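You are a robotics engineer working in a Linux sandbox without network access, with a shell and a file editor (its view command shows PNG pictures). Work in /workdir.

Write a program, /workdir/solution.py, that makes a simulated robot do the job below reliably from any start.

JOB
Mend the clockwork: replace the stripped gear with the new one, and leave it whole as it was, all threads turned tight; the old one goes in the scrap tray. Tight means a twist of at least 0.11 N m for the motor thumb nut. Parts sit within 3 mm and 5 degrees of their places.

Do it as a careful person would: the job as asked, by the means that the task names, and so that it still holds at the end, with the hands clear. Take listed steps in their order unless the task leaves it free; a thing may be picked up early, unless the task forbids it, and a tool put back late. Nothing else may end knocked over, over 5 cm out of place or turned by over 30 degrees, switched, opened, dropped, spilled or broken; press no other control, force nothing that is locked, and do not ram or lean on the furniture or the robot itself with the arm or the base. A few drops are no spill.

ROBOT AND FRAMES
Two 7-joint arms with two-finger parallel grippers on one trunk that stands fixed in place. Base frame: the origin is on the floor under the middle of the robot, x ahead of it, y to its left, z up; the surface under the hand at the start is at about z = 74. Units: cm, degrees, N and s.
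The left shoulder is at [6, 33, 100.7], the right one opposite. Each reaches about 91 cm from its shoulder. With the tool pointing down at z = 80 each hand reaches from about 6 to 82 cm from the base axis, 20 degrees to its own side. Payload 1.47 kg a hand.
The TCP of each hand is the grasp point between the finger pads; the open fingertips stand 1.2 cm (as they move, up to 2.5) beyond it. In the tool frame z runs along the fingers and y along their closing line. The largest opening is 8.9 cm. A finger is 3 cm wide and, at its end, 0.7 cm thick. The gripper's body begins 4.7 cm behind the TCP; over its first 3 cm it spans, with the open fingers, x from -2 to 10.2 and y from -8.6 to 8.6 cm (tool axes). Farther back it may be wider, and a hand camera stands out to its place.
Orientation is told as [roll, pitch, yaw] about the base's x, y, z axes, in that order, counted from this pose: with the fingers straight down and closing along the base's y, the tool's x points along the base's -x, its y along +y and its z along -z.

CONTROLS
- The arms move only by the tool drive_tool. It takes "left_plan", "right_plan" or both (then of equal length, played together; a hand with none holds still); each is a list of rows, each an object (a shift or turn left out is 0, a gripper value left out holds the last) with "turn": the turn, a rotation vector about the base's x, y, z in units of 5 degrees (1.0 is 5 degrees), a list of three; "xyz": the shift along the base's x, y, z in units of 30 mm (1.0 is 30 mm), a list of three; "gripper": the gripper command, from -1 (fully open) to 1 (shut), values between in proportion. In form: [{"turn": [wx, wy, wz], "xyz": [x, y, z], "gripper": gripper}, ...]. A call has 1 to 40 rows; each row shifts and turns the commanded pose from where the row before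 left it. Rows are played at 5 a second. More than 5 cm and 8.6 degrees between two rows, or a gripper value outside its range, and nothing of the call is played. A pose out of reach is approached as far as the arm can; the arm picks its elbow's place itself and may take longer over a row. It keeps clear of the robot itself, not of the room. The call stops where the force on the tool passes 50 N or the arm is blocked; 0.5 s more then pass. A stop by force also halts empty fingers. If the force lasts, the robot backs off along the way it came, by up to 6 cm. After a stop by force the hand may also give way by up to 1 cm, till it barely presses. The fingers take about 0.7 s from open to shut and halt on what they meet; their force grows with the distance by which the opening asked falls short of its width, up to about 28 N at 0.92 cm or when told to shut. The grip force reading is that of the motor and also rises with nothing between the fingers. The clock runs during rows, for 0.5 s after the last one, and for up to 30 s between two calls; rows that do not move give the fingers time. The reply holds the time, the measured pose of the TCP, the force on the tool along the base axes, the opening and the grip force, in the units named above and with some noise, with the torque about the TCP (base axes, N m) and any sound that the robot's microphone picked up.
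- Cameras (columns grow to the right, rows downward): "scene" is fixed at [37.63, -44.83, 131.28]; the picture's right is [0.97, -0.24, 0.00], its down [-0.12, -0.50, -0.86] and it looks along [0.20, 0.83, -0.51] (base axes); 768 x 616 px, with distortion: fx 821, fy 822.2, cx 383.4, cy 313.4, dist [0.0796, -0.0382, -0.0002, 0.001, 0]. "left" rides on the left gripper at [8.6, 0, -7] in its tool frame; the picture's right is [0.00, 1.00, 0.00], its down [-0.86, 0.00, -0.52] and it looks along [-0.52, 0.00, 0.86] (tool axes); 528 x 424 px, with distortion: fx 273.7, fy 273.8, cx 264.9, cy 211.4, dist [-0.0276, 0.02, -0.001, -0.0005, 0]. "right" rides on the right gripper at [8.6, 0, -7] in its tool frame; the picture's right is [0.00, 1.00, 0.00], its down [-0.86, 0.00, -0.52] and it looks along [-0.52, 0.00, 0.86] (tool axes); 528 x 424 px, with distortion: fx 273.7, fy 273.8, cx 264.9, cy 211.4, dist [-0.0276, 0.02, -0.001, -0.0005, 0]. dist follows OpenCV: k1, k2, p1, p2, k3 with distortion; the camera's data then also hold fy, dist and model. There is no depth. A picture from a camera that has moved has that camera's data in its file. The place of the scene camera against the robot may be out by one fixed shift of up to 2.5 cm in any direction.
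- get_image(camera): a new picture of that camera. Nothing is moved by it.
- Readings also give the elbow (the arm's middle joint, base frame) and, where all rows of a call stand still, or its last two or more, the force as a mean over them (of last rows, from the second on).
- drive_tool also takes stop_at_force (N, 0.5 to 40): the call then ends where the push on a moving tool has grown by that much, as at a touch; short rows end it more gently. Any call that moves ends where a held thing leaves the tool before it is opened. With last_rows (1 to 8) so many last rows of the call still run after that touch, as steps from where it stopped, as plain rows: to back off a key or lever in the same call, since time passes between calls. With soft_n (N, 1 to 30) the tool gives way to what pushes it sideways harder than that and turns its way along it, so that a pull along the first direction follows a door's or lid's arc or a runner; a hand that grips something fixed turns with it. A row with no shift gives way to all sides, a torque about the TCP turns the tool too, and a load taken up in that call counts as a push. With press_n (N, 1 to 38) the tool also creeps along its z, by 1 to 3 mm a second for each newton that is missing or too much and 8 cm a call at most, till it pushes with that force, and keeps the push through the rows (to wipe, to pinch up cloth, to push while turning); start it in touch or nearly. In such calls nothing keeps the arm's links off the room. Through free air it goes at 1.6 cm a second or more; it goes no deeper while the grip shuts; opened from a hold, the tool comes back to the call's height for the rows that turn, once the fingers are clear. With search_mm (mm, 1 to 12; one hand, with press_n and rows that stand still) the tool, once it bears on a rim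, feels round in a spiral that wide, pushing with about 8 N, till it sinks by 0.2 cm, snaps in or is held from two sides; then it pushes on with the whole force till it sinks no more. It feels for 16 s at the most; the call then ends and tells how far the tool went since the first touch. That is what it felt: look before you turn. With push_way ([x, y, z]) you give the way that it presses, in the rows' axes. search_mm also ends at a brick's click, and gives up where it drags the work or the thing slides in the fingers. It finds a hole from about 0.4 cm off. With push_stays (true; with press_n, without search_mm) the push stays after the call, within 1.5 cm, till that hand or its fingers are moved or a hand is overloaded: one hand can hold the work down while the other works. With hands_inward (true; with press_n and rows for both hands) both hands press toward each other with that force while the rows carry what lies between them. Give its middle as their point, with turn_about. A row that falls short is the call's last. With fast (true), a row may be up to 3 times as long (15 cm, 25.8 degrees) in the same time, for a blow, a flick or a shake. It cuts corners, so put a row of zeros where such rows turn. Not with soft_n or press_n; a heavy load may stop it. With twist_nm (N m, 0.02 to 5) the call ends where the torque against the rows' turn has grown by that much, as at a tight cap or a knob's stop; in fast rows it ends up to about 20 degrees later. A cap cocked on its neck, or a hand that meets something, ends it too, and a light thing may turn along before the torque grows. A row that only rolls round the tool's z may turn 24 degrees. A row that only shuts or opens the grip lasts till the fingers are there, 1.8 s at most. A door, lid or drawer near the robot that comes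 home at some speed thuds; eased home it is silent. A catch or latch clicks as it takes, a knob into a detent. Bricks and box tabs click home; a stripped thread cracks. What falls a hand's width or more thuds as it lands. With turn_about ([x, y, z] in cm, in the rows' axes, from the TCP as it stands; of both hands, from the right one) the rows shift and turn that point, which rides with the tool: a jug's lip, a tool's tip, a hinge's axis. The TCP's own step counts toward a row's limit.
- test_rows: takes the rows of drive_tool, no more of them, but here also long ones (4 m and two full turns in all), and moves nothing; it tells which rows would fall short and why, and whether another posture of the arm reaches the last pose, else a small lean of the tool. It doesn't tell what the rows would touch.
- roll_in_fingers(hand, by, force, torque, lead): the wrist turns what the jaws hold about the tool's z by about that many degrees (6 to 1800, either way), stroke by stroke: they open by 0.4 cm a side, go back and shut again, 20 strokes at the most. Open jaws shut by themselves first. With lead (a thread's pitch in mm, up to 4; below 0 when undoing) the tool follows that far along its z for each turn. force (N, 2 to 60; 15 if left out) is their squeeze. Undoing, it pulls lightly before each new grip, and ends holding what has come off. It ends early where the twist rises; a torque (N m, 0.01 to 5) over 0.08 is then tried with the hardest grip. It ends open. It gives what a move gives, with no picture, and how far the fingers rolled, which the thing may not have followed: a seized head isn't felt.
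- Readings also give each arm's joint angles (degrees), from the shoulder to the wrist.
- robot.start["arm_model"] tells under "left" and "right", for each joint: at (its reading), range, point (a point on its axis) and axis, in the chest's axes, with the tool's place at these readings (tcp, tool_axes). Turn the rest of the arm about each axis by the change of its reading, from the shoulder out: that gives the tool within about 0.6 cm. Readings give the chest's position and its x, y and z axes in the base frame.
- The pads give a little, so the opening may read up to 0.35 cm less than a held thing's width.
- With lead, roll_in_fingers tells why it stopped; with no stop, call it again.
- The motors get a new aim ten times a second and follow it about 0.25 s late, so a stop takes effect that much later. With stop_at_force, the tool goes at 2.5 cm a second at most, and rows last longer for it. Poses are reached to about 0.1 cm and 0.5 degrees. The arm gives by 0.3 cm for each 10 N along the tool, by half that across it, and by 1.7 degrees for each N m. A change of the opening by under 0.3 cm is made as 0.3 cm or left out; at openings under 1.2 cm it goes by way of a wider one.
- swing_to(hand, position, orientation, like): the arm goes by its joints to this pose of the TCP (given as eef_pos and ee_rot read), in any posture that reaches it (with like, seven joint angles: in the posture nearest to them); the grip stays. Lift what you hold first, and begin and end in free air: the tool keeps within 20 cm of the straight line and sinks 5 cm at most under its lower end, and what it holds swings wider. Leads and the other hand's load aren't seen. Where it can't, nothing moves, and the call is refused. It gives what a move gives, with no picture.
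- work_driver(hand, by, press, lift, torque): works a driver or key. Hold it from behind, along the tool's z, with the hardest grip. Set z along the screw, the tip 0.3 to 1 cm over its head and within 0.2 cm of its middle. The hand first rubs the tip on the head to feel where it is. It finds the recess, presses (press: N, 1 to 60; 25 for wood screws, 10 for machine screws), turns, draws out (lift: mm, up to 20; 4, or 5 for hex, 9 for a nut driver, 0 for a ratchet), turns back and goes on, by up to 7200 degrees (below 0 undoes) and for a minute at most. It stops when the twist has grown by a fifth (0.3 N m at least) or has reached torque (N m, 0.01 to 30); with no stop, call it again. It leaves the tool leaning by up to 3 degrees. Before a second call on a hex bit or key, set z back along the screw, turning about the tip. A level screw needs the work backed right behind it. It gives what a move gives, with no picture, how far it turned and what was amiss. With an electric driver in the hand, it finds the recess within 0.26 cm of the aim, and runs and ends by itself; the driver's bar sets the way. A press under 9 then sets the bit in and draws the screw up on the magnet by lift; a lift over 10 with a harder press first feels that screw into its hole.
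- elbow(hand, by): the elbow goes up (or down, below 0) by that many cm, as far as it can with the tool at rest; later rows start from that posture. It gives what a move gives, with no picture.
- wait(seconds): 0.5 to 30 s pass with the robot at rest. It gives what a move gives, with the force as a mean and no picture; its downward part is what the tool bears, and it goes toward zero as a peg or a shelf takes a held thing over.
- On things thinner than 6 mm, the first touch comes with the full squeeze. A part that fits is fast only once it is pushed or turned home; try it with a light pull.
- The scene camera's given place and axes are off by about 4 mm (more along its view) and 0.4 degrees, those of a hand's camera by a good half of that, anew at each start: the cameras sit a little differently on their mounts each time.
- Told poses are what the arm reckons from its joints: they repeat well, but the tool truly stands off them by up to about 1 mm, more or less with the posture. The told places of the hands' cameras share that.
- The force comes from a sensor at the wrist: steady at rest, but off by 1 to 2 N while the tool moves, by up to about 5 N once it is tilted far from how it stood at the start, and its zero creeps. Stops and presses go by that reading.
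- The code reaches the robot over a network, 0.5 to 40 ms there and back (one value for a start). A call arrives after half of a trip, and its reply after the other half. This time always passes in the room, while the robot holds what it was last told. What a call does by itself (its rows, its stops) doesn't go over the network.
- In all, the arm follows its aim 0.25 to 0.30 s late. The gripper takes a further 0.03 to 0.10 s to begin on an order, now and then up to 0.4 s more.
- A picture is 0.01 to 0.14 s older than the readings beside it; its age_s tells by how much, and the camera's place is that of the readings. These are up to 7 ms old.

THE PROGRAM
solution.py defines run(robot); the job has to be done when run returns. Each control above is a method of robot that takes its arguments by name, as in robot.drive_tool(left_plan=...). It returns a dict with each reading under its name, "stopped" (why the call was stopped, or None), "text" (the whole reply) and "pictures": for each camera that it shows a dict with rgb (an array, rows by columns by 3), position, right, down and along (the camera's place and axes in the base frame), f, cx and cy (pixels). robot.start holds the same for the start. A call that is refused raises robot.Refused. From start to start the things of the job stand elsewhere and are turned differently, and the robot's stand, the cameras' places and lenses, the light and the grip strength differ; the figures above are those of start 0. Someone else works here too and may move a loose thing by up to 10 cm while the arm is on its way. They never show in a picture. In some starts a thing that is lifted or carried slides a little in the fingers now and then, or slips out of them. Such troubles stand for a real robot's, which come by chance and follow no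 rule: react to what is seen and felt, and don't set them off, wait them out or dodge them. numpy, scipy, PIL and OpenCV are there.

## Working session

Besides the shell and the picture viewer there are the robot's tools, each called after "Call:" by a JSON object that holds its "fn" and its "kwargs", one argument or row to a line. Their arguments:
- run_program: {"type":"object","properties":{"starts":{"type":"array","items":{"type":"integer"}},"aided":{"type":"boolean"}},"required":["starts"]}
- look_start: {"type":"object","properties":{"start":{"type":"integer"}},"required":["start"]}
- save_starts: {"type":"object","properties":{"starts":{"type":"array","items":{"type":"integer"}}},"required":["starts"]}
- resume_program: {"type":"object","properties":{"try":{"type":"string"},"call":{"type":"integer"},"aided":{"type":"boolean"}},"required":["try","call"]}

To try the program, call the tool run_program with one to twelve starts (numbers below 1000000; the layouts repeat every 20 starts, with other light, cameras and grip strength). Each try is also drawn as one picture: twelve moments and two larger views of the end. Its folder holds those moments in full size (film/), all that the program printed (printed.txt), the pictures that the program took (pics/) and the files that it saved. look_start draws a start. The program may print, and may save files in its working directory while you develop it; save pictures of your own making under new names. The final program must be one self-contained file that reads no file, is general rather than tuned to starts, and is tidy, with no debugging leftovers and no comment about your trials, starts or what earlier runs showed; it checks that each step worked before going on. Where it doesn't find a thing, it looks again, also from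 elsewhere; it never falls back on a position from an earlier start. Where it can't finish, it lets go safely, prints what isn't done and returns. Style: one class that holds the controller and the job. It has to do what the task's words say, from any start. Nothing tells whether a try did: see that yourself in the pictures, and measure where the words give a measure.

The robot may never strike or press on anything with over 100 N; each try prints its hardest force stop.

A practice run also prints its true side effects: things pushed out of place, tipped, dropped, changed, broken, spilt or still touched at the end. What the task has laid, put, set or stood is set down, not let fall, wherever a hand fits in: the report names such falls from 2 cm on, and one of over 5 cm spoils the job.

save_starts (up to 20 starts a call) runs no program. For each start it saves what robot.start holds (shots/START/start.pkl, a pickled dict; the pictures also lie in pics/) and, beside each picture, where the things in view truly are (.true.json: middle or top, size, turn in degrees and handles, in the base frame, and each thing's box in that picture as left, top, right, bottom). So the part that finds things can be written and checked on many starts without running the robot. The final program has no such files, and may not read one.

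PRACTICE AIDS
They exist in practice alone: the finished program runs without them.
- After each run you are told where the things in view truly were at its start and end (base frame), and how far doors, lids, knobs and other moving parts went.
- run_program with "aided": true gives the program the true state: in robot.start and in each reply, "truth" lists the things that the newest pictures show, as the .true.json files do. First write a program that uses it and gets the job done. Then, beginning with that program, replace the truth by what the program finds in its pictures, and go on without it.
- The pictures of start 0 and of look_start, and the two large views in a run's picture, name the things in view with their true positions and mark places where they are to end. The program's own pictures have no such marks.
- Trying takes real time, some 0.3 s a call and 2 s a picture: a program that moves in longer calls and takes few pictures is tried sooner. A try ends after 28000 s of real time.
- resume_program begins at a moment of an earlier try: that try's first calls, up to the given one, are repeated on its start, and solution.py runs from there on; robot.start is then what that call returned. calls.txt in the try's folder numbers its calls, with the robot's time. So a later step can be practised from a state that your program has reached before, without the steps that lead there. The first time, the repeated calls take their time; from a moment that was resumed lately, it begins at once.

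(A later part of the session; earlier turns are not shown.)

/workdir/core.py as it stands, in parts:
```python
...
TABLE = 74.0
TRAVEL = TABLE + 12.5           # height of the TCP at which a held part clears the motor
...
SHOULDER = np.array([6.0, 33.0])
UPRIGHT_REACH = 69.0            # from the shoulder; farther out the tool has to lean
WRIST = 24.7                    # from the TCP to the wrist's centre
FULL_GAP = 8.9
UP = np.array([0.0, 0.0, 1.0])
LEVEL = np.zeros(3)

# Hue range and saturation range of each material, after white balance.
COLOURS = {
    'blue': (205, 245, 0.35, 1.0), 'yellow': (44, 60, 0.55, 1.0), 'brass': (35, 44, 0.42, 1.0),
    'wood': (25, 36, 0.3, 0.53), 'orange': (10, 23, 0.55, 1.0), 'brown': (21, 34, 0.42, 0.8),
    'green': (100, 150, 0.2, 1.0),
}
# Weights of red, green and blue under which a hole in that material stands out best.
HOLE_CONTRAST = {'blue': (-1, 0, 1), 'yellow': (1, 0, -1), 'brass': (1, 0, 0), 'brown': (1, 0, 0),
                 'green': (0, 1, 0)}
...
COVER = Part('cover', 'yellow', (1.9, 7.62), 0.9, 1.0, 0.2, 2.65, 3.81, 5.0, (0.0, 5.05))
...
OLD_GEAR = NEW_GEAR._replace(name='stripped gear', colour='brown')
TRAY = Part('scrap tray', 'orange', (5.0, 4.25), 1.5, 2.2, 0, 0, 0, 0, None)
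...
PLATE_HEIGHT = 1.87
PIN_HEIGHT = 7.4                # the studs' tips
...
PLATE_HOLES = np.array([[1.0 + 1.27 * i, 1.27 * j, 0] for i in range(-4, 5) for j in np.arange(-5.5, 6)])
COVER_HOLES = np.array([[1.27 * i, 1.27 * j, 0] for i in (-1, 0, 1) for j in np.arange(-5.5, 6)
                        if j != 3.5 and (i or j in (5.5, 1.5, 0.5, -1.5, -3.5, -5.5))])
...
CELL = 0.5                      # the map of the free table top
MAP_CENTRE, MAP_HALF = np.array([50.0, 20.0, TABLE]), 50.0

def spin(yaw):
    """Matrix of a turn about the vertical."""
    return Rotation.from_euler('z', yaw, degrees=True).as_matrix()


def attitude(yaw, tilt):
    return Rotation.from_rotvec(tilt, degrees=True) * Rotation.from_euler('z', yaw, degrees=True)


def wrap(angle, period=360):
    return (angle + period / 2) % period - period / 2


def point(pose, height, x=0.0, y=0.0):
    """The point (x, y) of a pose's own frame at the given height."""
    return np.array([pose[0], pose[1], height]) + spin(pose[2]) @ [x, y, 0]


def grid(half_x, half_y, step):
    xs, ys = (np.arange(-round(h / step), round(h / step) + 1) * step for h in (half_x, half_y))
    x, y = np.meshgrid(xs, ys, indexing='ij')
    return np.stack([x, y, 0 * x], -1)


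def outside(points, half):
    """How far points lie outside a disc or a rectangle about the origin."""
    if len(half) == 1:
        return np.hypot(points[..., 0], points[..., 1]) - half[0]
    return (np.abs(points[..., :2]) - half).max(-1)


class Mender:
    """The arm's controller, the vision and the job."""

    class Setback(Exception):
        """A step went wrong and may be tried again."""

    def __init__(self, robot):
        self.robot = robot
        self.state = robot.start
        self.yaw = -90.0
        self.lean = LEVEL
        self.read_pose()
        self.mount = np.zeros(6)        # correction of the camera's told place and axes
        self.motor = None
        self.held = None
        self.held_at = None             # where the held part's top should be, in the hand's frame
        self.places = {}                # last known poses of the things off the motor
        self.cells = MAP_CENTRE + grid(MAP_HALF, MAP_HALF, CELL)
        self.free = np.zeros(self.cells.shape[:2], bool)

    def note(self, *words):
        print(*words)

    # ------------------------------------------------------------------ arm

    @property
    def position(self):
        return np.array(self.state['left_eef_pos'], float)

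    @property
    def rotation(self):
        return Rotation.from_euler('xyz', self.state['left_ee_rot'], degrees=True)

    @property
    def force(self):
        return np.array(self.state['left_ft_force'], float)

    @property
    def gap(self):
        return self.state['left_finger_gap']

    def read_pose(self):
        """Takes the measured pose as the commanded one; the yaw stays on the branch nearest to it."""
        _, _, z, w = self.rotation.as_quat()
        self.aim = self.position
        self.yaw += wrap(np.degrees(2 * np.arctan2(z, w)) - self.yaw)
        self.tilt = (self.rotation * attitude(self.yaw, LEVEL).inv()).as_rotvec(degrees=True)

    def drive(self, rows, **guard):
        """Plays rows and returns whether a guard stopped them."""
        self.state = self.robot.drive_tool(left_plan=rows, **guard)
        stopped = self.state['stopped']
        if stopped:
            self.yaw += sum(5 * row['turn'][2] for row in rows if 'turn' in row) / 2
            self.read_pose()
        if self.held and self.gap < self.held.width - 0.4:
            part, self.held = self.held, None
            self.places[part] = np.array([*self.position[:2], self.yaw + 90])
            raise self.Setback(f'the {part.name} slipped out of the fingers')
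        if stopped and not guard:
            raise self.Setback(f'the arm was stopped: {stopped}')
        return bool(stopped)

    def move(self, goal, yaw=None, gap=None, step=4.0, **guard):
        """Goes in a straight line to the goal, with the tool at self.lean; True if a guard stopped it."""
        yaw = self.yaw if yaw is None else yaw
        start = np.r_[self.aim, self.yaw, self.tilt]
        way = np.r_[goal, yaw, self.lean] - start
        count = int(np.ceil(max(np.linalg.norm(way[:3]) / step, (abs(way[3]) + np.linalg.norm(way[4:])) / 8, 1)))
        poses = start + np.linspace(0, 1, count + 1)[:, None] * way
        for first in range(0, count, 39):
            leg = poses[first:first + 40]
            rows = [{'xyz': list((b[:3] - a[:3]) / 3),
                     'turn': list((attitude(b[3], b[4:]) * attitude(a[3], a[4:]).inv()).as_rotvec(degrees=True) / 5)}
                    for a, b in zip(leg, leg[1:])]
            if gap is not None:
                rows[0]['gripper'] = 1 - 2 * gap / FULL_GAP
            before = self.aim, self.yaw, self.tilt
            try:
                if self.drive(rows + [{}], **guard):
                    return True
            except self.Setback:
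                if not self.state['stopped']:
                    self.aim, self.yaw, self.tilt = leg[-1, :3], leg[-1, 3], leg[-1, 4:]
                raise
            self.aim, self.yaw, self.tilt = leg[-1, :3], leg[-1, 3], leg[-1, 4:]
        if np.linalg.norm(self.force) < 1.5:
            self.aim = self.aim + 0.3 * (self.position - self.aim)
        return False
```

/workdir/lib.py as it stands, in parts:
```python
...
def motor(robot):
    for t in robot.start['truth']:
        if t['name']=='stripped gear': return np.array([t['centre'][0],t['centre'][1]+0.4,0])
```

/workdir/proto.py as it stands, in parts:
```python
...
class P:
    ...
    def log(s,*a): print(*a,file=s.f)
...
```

```bash
cd /workdir; python3 - <<'E'
src=open('core.py').read()
head=src[:src.index('class Mender:')]
body='''class Mender:
    """The arm's controller, the vision and the job."""

    class Setback(Exception):
        """A step went wrong and may be tried again."""

    def __init__(self, robot):
        self.robot = robot
        self.state = robot.start
        self.aim = self.measured_aim(-90)   # commanded position, yaw and tilt of the tool
        self.lean = LEVEL                   # the tilt that moves are to end with
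        self.mount = np.zeros(6)            # correction of the camera's told place and axes
        self.motor = None
        self.held = None
        self.grip_spot = None               # the held part's top in the hand's frame
        self.places = {}                    # last known poses of the things off the motor
        self.cells = MAP_CENTRE + grid(MAP_HALF, MAP_HALF, CELL)
        self.free = np.zeros(self.cells.shape[:2], bool)

    def note(self, *words):
        pass

    # ---------------------------------------------------------------- the arm

    @property
    def position(self):
        return np.array(self.state['left_eef_pos'], float)

    @property
    def rotation(self):
        return Rotation.from_euler('xyz', self.state['left_ee_rot'], degrees=True)

    @property
    def force(self):
        return np.array(self.state['left_ft_force'], float)

    @property
    def twist(self):
        return self.state['left_ft_torque'][2]

    @property
    def gap(self):
        return self.state['left_finger_gap']

    @property
    def yaw(self):
        return self.aim[3]

    def measured_aim(self, near_yaw):
        _, _, z, w = self.rotation.as_quat()
        yaw = near_yaw + wrap(np.degrees(2 * np.arctan2(z, w)) - near_yaw)
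        return np.r_[self.position, yaw, (self.rotation * attitude(yaw, LEVEL).inv()).as_rotvec(degrees=True)]

    def drive(self, rows, aim, **guard):
        """Plays rows that end at the aim; returns whether the guard stopped them."""
        self.state = self.robot.drive_tool(left_plan=rows, **guard)
        stopped = self.state['stopped']
        self.aim = self.measured_aim((self.yaw + aim[3]) / 2) if stopped else aim
        if self.held and self.gap < self.held.width - 0.4:
            part, self.held = self.held, None
            self.places[part] = np.r_[self.position[:2], self.yaw - WORK_YAW]
            raise self.Setback(f'the {part.name} slipped out of the fingers')
        if stopped and not guard:
            raise self.Setback(f'the arm was {stopped}')
        return bool(stopped)

    def move(self, goal, yaw=None, gap=None, step=4.0, **guard):
        """Goes straight to the goal; returns whether the guard stopped it."""
        way = np.r_[goal, self.yaw if yaw is None else yaw, self.lean] - self.aim
        count = int(np.ceil(max(np.linalg.norm(way[:3]) / step, (abs(way[3]) + np.linalg.norm(way[4:])) / 8, 1)))
        aims = self.aim + np.linspace(0, 1, count + 1)[:, None] * way
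        for first in range(0, count, 39):
            leg = aims[first:first + 40]
            turns = [(attitude(b[3], b[4:]) * attitude(a[3], a[4:]).inv()).as_rotvec(degrees=True)
                     for a, b in zip(leg, leg[1:])]
            rows = [{'xyz': list(way[:3] / count / 3), 'turn': list(turn / 5)} for turn in turns]
            if gap is not None:
                rows[0].update(jaws(gap))
            if self.drive(rows + [STILL], leg[-1].copy(), **guard):
                return True
        if np.linalg.norm(self.force) < 1.5:
            self.aim[:3] += 0.3 * (self.position - self.aim[:3])
        return False

    def roll(self, angle, rate=24, before=(), after=(), **guard):
        """Turns the upright tool about its own axis, between other rows that leave it in place."""
        count = max(int(np.ceil(abs(angle) / rate)), 1)
        rows = [*before, *[{'turn': [0, 0, angle / count / 5]}] * count, *after]
        return self.drive(rows, np.r_[self.aim[:3], self.yaw + angle, spin(angle) @ self.aim[4:]], **guard)

    def set_jaws(self, gap):
        self.drive([jaws(gap)], self.aim)

    def lift(self, height, step=4.0, **guard):
        return self.move(np.r_[self.aim[:2], height], step=step, **guard)

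    def lower(self, goal, force, step=0.1):
        """Feels its way down to the goal; returns how far short of it something was met."""
        met = np.inf
        while self.move(goal, step=step, stop_at_force=force):
            met, earlier = self.position[2], met
            if met > earlier - 0.1 or met < goal[2] + 0.25:
                return met - goal[2]
        return 0.0

    def swing(self, goal, yaw):
        """Goes by the joints into a posture with the elbow over the line from shoulder to hand."""
        dx, dy = goal[:2] - SHOULDER
        bearing = np.degrees(np.arctan2(dy, dx))
        like = [-bearing, 0, 0, 120, 0, 60, np.clip(yaw + 180 - bearing, -170, 170)]
        try:
            self.state = self.robot.swing_to(
                hand='left', position=list(goal), like=like,
                orientation=list(attitude(yaw, self.lean).as_euler('xyz', degrees=True)))
        except self.robot.Refused as refusal:
            self.note('refused', refusal)
            return
        self.aim = self.measured_aim(yaw)

    def travel(self, goal, yaw, gap=None):
        """Goes over the top of everything to a goal at least as high, leaning if it is far."""
        if self.aim[2] < TRAVEL - 0.2:
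            self.lift(TRAVEL)
        way = goal[:2] - SHOULDER
        lean = np.degrees(np.arcsin(np.clip((np.linalg.norm(way) - UPRIGHT_REACH) / WRIST, 0, 0.5)))
        self.lean = lean * np.array([way[1], -way[0], 0]) / np.linalg.norm(way)
        if abs(yaw - self.yaw) > 100 and not self.held and np.linalg.norm(self.aim[:2] - self.motor[:2]) < 8:
            self.roll(yaw - self.yaw)
        self.move(goal, yaw, gap)
        if self.state['left_elbow'][1] > max(SHOULDER[1], goal[1]) + 2:
            self.swing(goal, yaw)
            self.move(goal, yaw)

    def park_right_arm(self):
        way = RIGHT_PARK - self.state['right_eef_pos']
        count = int(np.linalg.norm(way) / 4.5) + 1
        self.state = self.robot.drive_tool(right_plan=[{'xyz': list(way / count / 3)}] * count)

    # ------------------------------------------------------------- the camera

    def look(self):
        """Takes a picture, and updates the map of the table with it."""
        view = self.develop(self.robot.get_image(camera='left')['pictures']['left'])
        if self.mount.any():
            self.map_table(view, overwrite=not self.held)
        return view

    @staticmethod
    def develop(picture):
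        """Balances a picture's colours on its grey things."""
        rgb = cv2.GaussianBlur(np.asarray(picture['rgb'], np.float32), (0, 0), 0.7) + 1
        samples = rgb[::4, ::4].reshape(-1, 3)
        samples = samples[(samples.min(1) > 25) & (samples.max(1) < 235)]
        gain = np.ones(3, np.float32)
        for limit in (0.3, 0.15, 0.08):
            grey = samples[np.ptp(samples * gain, axis=1) < limit * (samples * gain).max(1)]
            if len(grey) > 100:
                gain = 1 / np.median(grey / grey.mean(1, keepdims=True), axis=0)
        axes = Rotation.from_matrix([picture['right'], picture['down'], picture['along']]).as_matrix()
        return dict(picture, rgb=rgb * gain, hsv=cv2.cvtColor(rgb * gain, cv2.COLOR_RGB2HSV), axes=axes)

    def camera(self, view, mount=None):
        """The camera's true place and axes (as rows)."""
        mount = self.mount if mount is None else mount
        return (view['position'] + mount[:3] @ view['axes'],
                Rotation.from_rotvec(mount[3:], degrees=True).as_matrix().T @ view['axes'])

    def pixels(self, view, points):
        place, axes = self.camera(view)
        local = (points - place) @ axes.T
        x, y = np.moveaxis(local[..., :2] / np.maximum(local[..., 2:], 1e-3), -1, 0)
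        k1, k2, p1, p2, k3 = view['dist']
        r = np.minimum(x * x + y * y, 4)
        scale = 1 + r * (k1 + r * (k2 + r * k3))
        column = view['cx'] + view['f'] * (x * scale + 2 * p1 * x * y + p2 * (r + 2 * x * x))
        row = view['cy'] + view['fy'] * (y * scale + p1 * (r + 2 * y * y) + 2 * p2 * x * y)
        return np.clip(np.stack([column, row], -1), -5000, 5000).astype(np.float32)

    def sample(self, view, image, points):
        """The image's values at a sheet of points in the room."""
        return cv2.remap(np.float32(image), self.pixels(view, points), None, cv2.INTER_LINEAR)

    @staticmethod
    def colour(view, name):
        hue_low, hue_high, low, high = COLOURS[name]
        hue, saturation, value = np.moveaxis(view['hsv'], 2, 0)
        return np.float32((hue > hue_low) & (hue < hue_high) & (saturation > low) & (saturation < high) & (value > 18))

    def match(self, view, layers, centre, radius, size, angles=(0,), allowed=None):
        """Best fit of (image, pattern) layers on a level plane near the centre: its score and pose."""
        step = 0.1 if size < 4 else 0.2
        own, spots = grid(size, size, step), centre + grid(radius, radius, step)
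        sheet = centre + grid(radius + size, radius + size, step)
        images = [self.sample(view, image, sheet) for image, _ in layers]
        bias = -0.003 * np.linalg.norm(spots - centre, axis=2) - (0 if allowed is None else 9 * ~allowed(spots))
        best = -np.inf, None
        for angle in angles:
            turned = own @ spin(angle)
            score = bias + sum(cv2.matchTemplate(image, np.float32(pattern(turned)), cv2.TM_CCORR)
                               for image, (_, pattern) in zip(images, layers))
            at = np.unravel_index(score.argmax(), score.shape)
            if score[at] > best[0]:
                best = score[at], np.r_[spots[at][:2], angle]
        return best

    def holes(self, view, colour, origin, yaw, holes, radius, reach):
        """Finds holes near their expected places; returns those found and their rays in the camera's axes."""
        step = 0.04
        own = grid(*(np.abs(holes[:, :2]).max(0) + reach + 0.7), step)
        sheet = origin + own @ spin(yaw).T
        image = self.sample(view, view['rgb'] @ HOLE_CONTRAST[colour], sheet)
        distance = np.linalg.norm(grid(radius + 0.3, radius + 0.3, step), axis=2)
        disc, rim = distance <= radius, np.abs(distance - radius - 0.21) < 0.07
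        around = np.maximum(cv2.filter2D(image, -1, shares(rim)), 8)
        depth = 1 - cv2.filter2D(image, -1, shares(disc)) / around
        peaks = (depth > 0.3) & (depth == cv2.dilate(depth, np.ones((7, 7))))
        peaks &= cv2.erode(image, np.uint8(rim)) > 0.5 * around
        place, axes = self.camera(view)
        found, rays, span = [], [], round(reach / step)
        for hole in holes:
            i, j = np.round((hole[:2] - own[0, 0, :2]) / step).astype(int) - span
            window = (depth * peaks)[i:i + 2 * span + 1, j:j + 2 * span + 1]
            if window.any():
                i, j = np.array([i, j]) + np.unravel_index(window.argmax(), window.shape)
                shift = [step * (a - c) / min(a - 2 * b + c, -1e-6)
                         for a, b, c in (depth[i - 2:i + 3:2, j], depth[i, j - 2:j + 3:2])]
                ray = axes @ (sheet[i, j] + spin(yaw)[:, :2] @ shift - place)
                found.append(hole)
                rays.append(ray / ray[2])
        return np.reshape(found, (-1, 3)), np.reshape(rays, (-1, 3))

    def misses(self, view, points, rays, mount=None):
        """How far points lie beside their rays."""
        place, axes = self.camera(view, mount)
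        local = (points - place) @ axes.T
        return (local - rays * local[:, 2:])[:, :2]

    def fit_holes(self, view, colour, holes, origin, yaw, loose=False):
        """Pose of a perforated sheet as (x, y, z, yaw, two tilts), level at its height unless loose."""
        fit = np.r_[origin, yaw, 0, 0]
        stiffness = np.array([0, 0, 1, 0, 0.2, 0.2]) * (0.01 if loose else 10)
        for reach in (0.48, 0.2):
            found, rays = self.holes(view, colour, fit[:3], fit[3], holes, 0.2, reach)
            if len(found) < 8:
                return None

            def errors(x, start=fit):
                points = x[:3] + attitude(x[3], np.r_[x[4:], 0]).apply(found)
                return np.r_[self.misses(view, points, rays).ravel(), (x - start) * stiffness]
            solution = least_squares(errors, fit, loss='soft_l1', f_scale=0.03)
            fit = solution.x
        return fit if np.median(np.abs(solution.fun)) < 0.06 else None

    def bore(self, view, part, top, reach):
        """The middle of a round part's top, taken to lie at the height of the guess."""
        _, rays = self.holes(view, part.colour, top, 0, np.zeros((1, 3)), part.bore, reach)
        if len(rays) == 0:
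            return None
        place, axes = self.camera(view)
        way = rays[0] @ axes
        return place + way * (top[2] - place[2]) / way[2]

    def spot_motor(self, view, near, radius, angles):
        """The motor's pose from its blue plate in the wooden frame, or None."""
        def frame(points):
            plate = outside(points - [1, 0, 0], (5.72, 7.62)) < 0
            return shares(plate) - shares(~plate & (outside(points, (6.9, 8.2)) < 0))
        evidence = self.colour(view, 'blue') - self.colour(view, 'wood')
        return self.match(view, [(evidence, frame)], np.r_[near[:2], TABLE + PLATE_HEIGHT], radius, 11, angles)

    def measure_motor(self, view):
        """Updates the motor's pose from the holes of its plate; returns whether they were seen."""
        for radius, turn in ((1, 6), (12, 42)):
            score, pose = self.spot_motor(view, self.motor, radius, self.motor[2] + np.arange(-turn, turn + 1, 3))
            if score > 0.3 and np.abs(pose - self.motor).max(initial=0, where=[True, True, False]) < radius - 0.1:
                fit = self.fit_holes(view, 'blue', PLATE_HOLES, point(pose, TABLE + PLATE_HEIGHT), pose[2])
                if fit is not None:
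                    self.motor = fit[[0, 1, 3]]
                    return True
        return False

    def spot(self, view, part, near, radius, foot=TABLE, shunned=()):
        """Rough pose of a part by its colour and outline, or None."""
        def body(points):
            stripe = (np.abs(points[..., 1] - 4.45) < 0.35) & (part == COVER)
            inside = outside(points, part.half) < 0
            return shares(inside & ~stripe) - 0.2 * shares(inside & stripe) - 0.6 * rim(points)

        def rim(points):
            return shares(np.abs(outside(points, part.half) - 0.85) < 0.35)

        def allowed(spots):
            return np.all([np.linalg.norm(spots[..., :2] - other[:2], axis=2) > 2 for other in shunned], axis=0)
        layers = [(self.colour(view, part.colour), body)]
        if foot == TABLE:
            layers = [(layers[0][0] * ~self.motor_mask(view), body), (0.5 * view['table'] - 0.5, rim)]
        angles = {COVER: range(-180, 180, 4), TRAY: range(-90, 90, 6)}.get(part, (0,))
        size = np.ceil(np.linalg.norm(part.half) + 1.3)
        score, pose = self.match(view, layers, np.r_[near[:2], foot + part.bulk], radius, size, angles,
                                 allowed if shunned else None)
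        self.note('spot', part.name, round(score, 2), pose.round(2))
        return pose if score > 0.5 else None

    def measure(self, view, part, pose):
        """Exact pose of a thing that stands on the table about at the pose, or None."""
        top = point(pose, TABLE + part.top)
        if part == COVER:
            fit = self.fit_holes(view, part.colour, COVER_HOLES, top, pose[2])
            return None if fit is None else fit[[0, 1, 3]]
        if part in (TRAY, OLD_GEAR):
            return pose
        top = self.bore(view, part, top, 0.4)
        return None if top is None else np.r_[top[:2], 0]

    # ------------------------------------------------- the map of the table top

    def motor_mask(self, view):
        """The pixels that the motor may cover."""
        mask = np.zeros(view['rgb'].shape[:2], np.uint8)
        for xs, half, heights in (((-7, 7), 8.2, (0, 2)), ((-2, 2), 7.7, (2, PIN_HEIGHT))):
            corners = np.array([point(self.motor, TABLE + z, x, y) for x in xs for y in (-half, half) for z in heights])
            cv2.fillConvexPoly(mask, cv2.convexHull(np.int32(self.pixels(view, corners))), 1)
        return mask > 0

    def map_table(self, view, overwrite):
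        """Marks as free the smooth grey that joins the table already known."""
        _, saturation, value = np.moveaxis(view['hsv'], 2, 0)
        shade = cv2.GaussianBlur(np.log(value), (0, 0), 1.2)
        slope = np.hypot(*np.gradient(shade))
        smooth = (cv2.blur(saturation, (3, 3)) < 0.17) & (slope < 0.03)
        _, regions = cv2.connectedComponents(np.uint8(smooth), connectivity=4)
        pixels = self.pixels(view, self.cells)
        under = cv2.remap(np.float32(regions), pixels, None, cv2.INTER_NEAREST).astype(int)
        votes = np.bincount(under[self.free], minlength=regions.max() + 1)
        seen = np.bincount(under.ravel(), minlength=regions.max() + 1)
        votes[0] = 0
        level = np.median(value[regions == votes.argmax()])
        bright = np.bincount(regions.ravel(), value.ravel()) / np.maximum(np.bincount(regions.ravel()), 1)
        chosen = (votes > 0.1 * votes.max()) & (np.abs(np.log(bright / level + 1e-6)) < 0.35)
        view['table'] = cv2.dilate(np.uint8(chosen[regions]), np.ones((5, 5))) & smooth_edge(saturation)
        table = self.sample(view, view['table'], self.cells) > 0.5
        if overwrite:
            height, width = value.shape
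            self.free &= ~((np.abs(pixels[..., 0] - width / 2) < 0.4 * width) & (np.abs(pixels[..., 1] - height / 4) < 0.23 * height))
        self.free |= table
'''
head=head.replace("LEVEL = np.zeros(3)\n","LEVEL = np.zeros(3)\nWORK_YAW = -90.0                # the camera on the motor's +y side, the jaws across the cover\nRIGHT_PARK = np.array([32.0, -28.0, TABLE + 31])\nSTILL = {'xyz': [0, 0, 0]}\n")
head=head.replace("def spin(yaw):",'''def jaws(gap):
    """The row that sets the jaws to a gap."""
    return {'gripper': 1 - 2 * gap / FULL_GAP}


def shares(mask):
    """Equal weights over a mask that sum to one."""
    return np.float32(mask) / max(mask.sum(), 1)


def spin(yaw):''').replace("'brass': (1, 0, 0)","'brass': (1, 0, -1)")
body=body.replace(" & smooth_edge(saturation)"," * np.float32(saturation < 0.25)")
open('core.py','w').write(head+body)
E
cat > t3.py <<'E'
import pickle,glob,numpy as np,cv2,sys,time
from core import *
L=lambda f: pickle.load(open(f,'rb'))
class R: pass
M=L('mounts.pkl'); out=[]
for st in (1,2,4,16):
    r=R(); r.start=L(f'shots/{st}/start.pkl'); m=Mender(r); m.mount=M[st]
    fs=sorted(glob.glob(f'runs/008_start{st}/*.pkl'))
    m.motor=np.r_[[t['centre'] for t in L(fs[8])['truth'] if t['name']=='motor base'][0][:2],0]
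    m.free=np.abs(outside(m.cells-point(m.motor,TABLE),(7,8.2))-2)<0.6
    row=[]
    for i,f in enumerate(fs[:9]):
        v=m.develop(L(f)['pictures']['left']); m.map_table(v,False)
        if i in (0,1,5,6):
            im=np.clip(v['rgb'][...,::-1]*1.2,0,255).astype('u1'); im[...,1]=np.where(v['table']>0,im[...,1]//2+100,im[...,1]); row.append(cv2.resize(im,None,fx=.75,fy=.75))
    row.append(cv2.resize(np.dstack([m.free[::-1,::-1]*np.uint8(255)]*3),(318,318),interpolation=0)); out.append(np.hstack(row))
cv2.imwrite('v/a.png',np.vstack(out))
E
python3 t3.py
```

```text
(no output)
```

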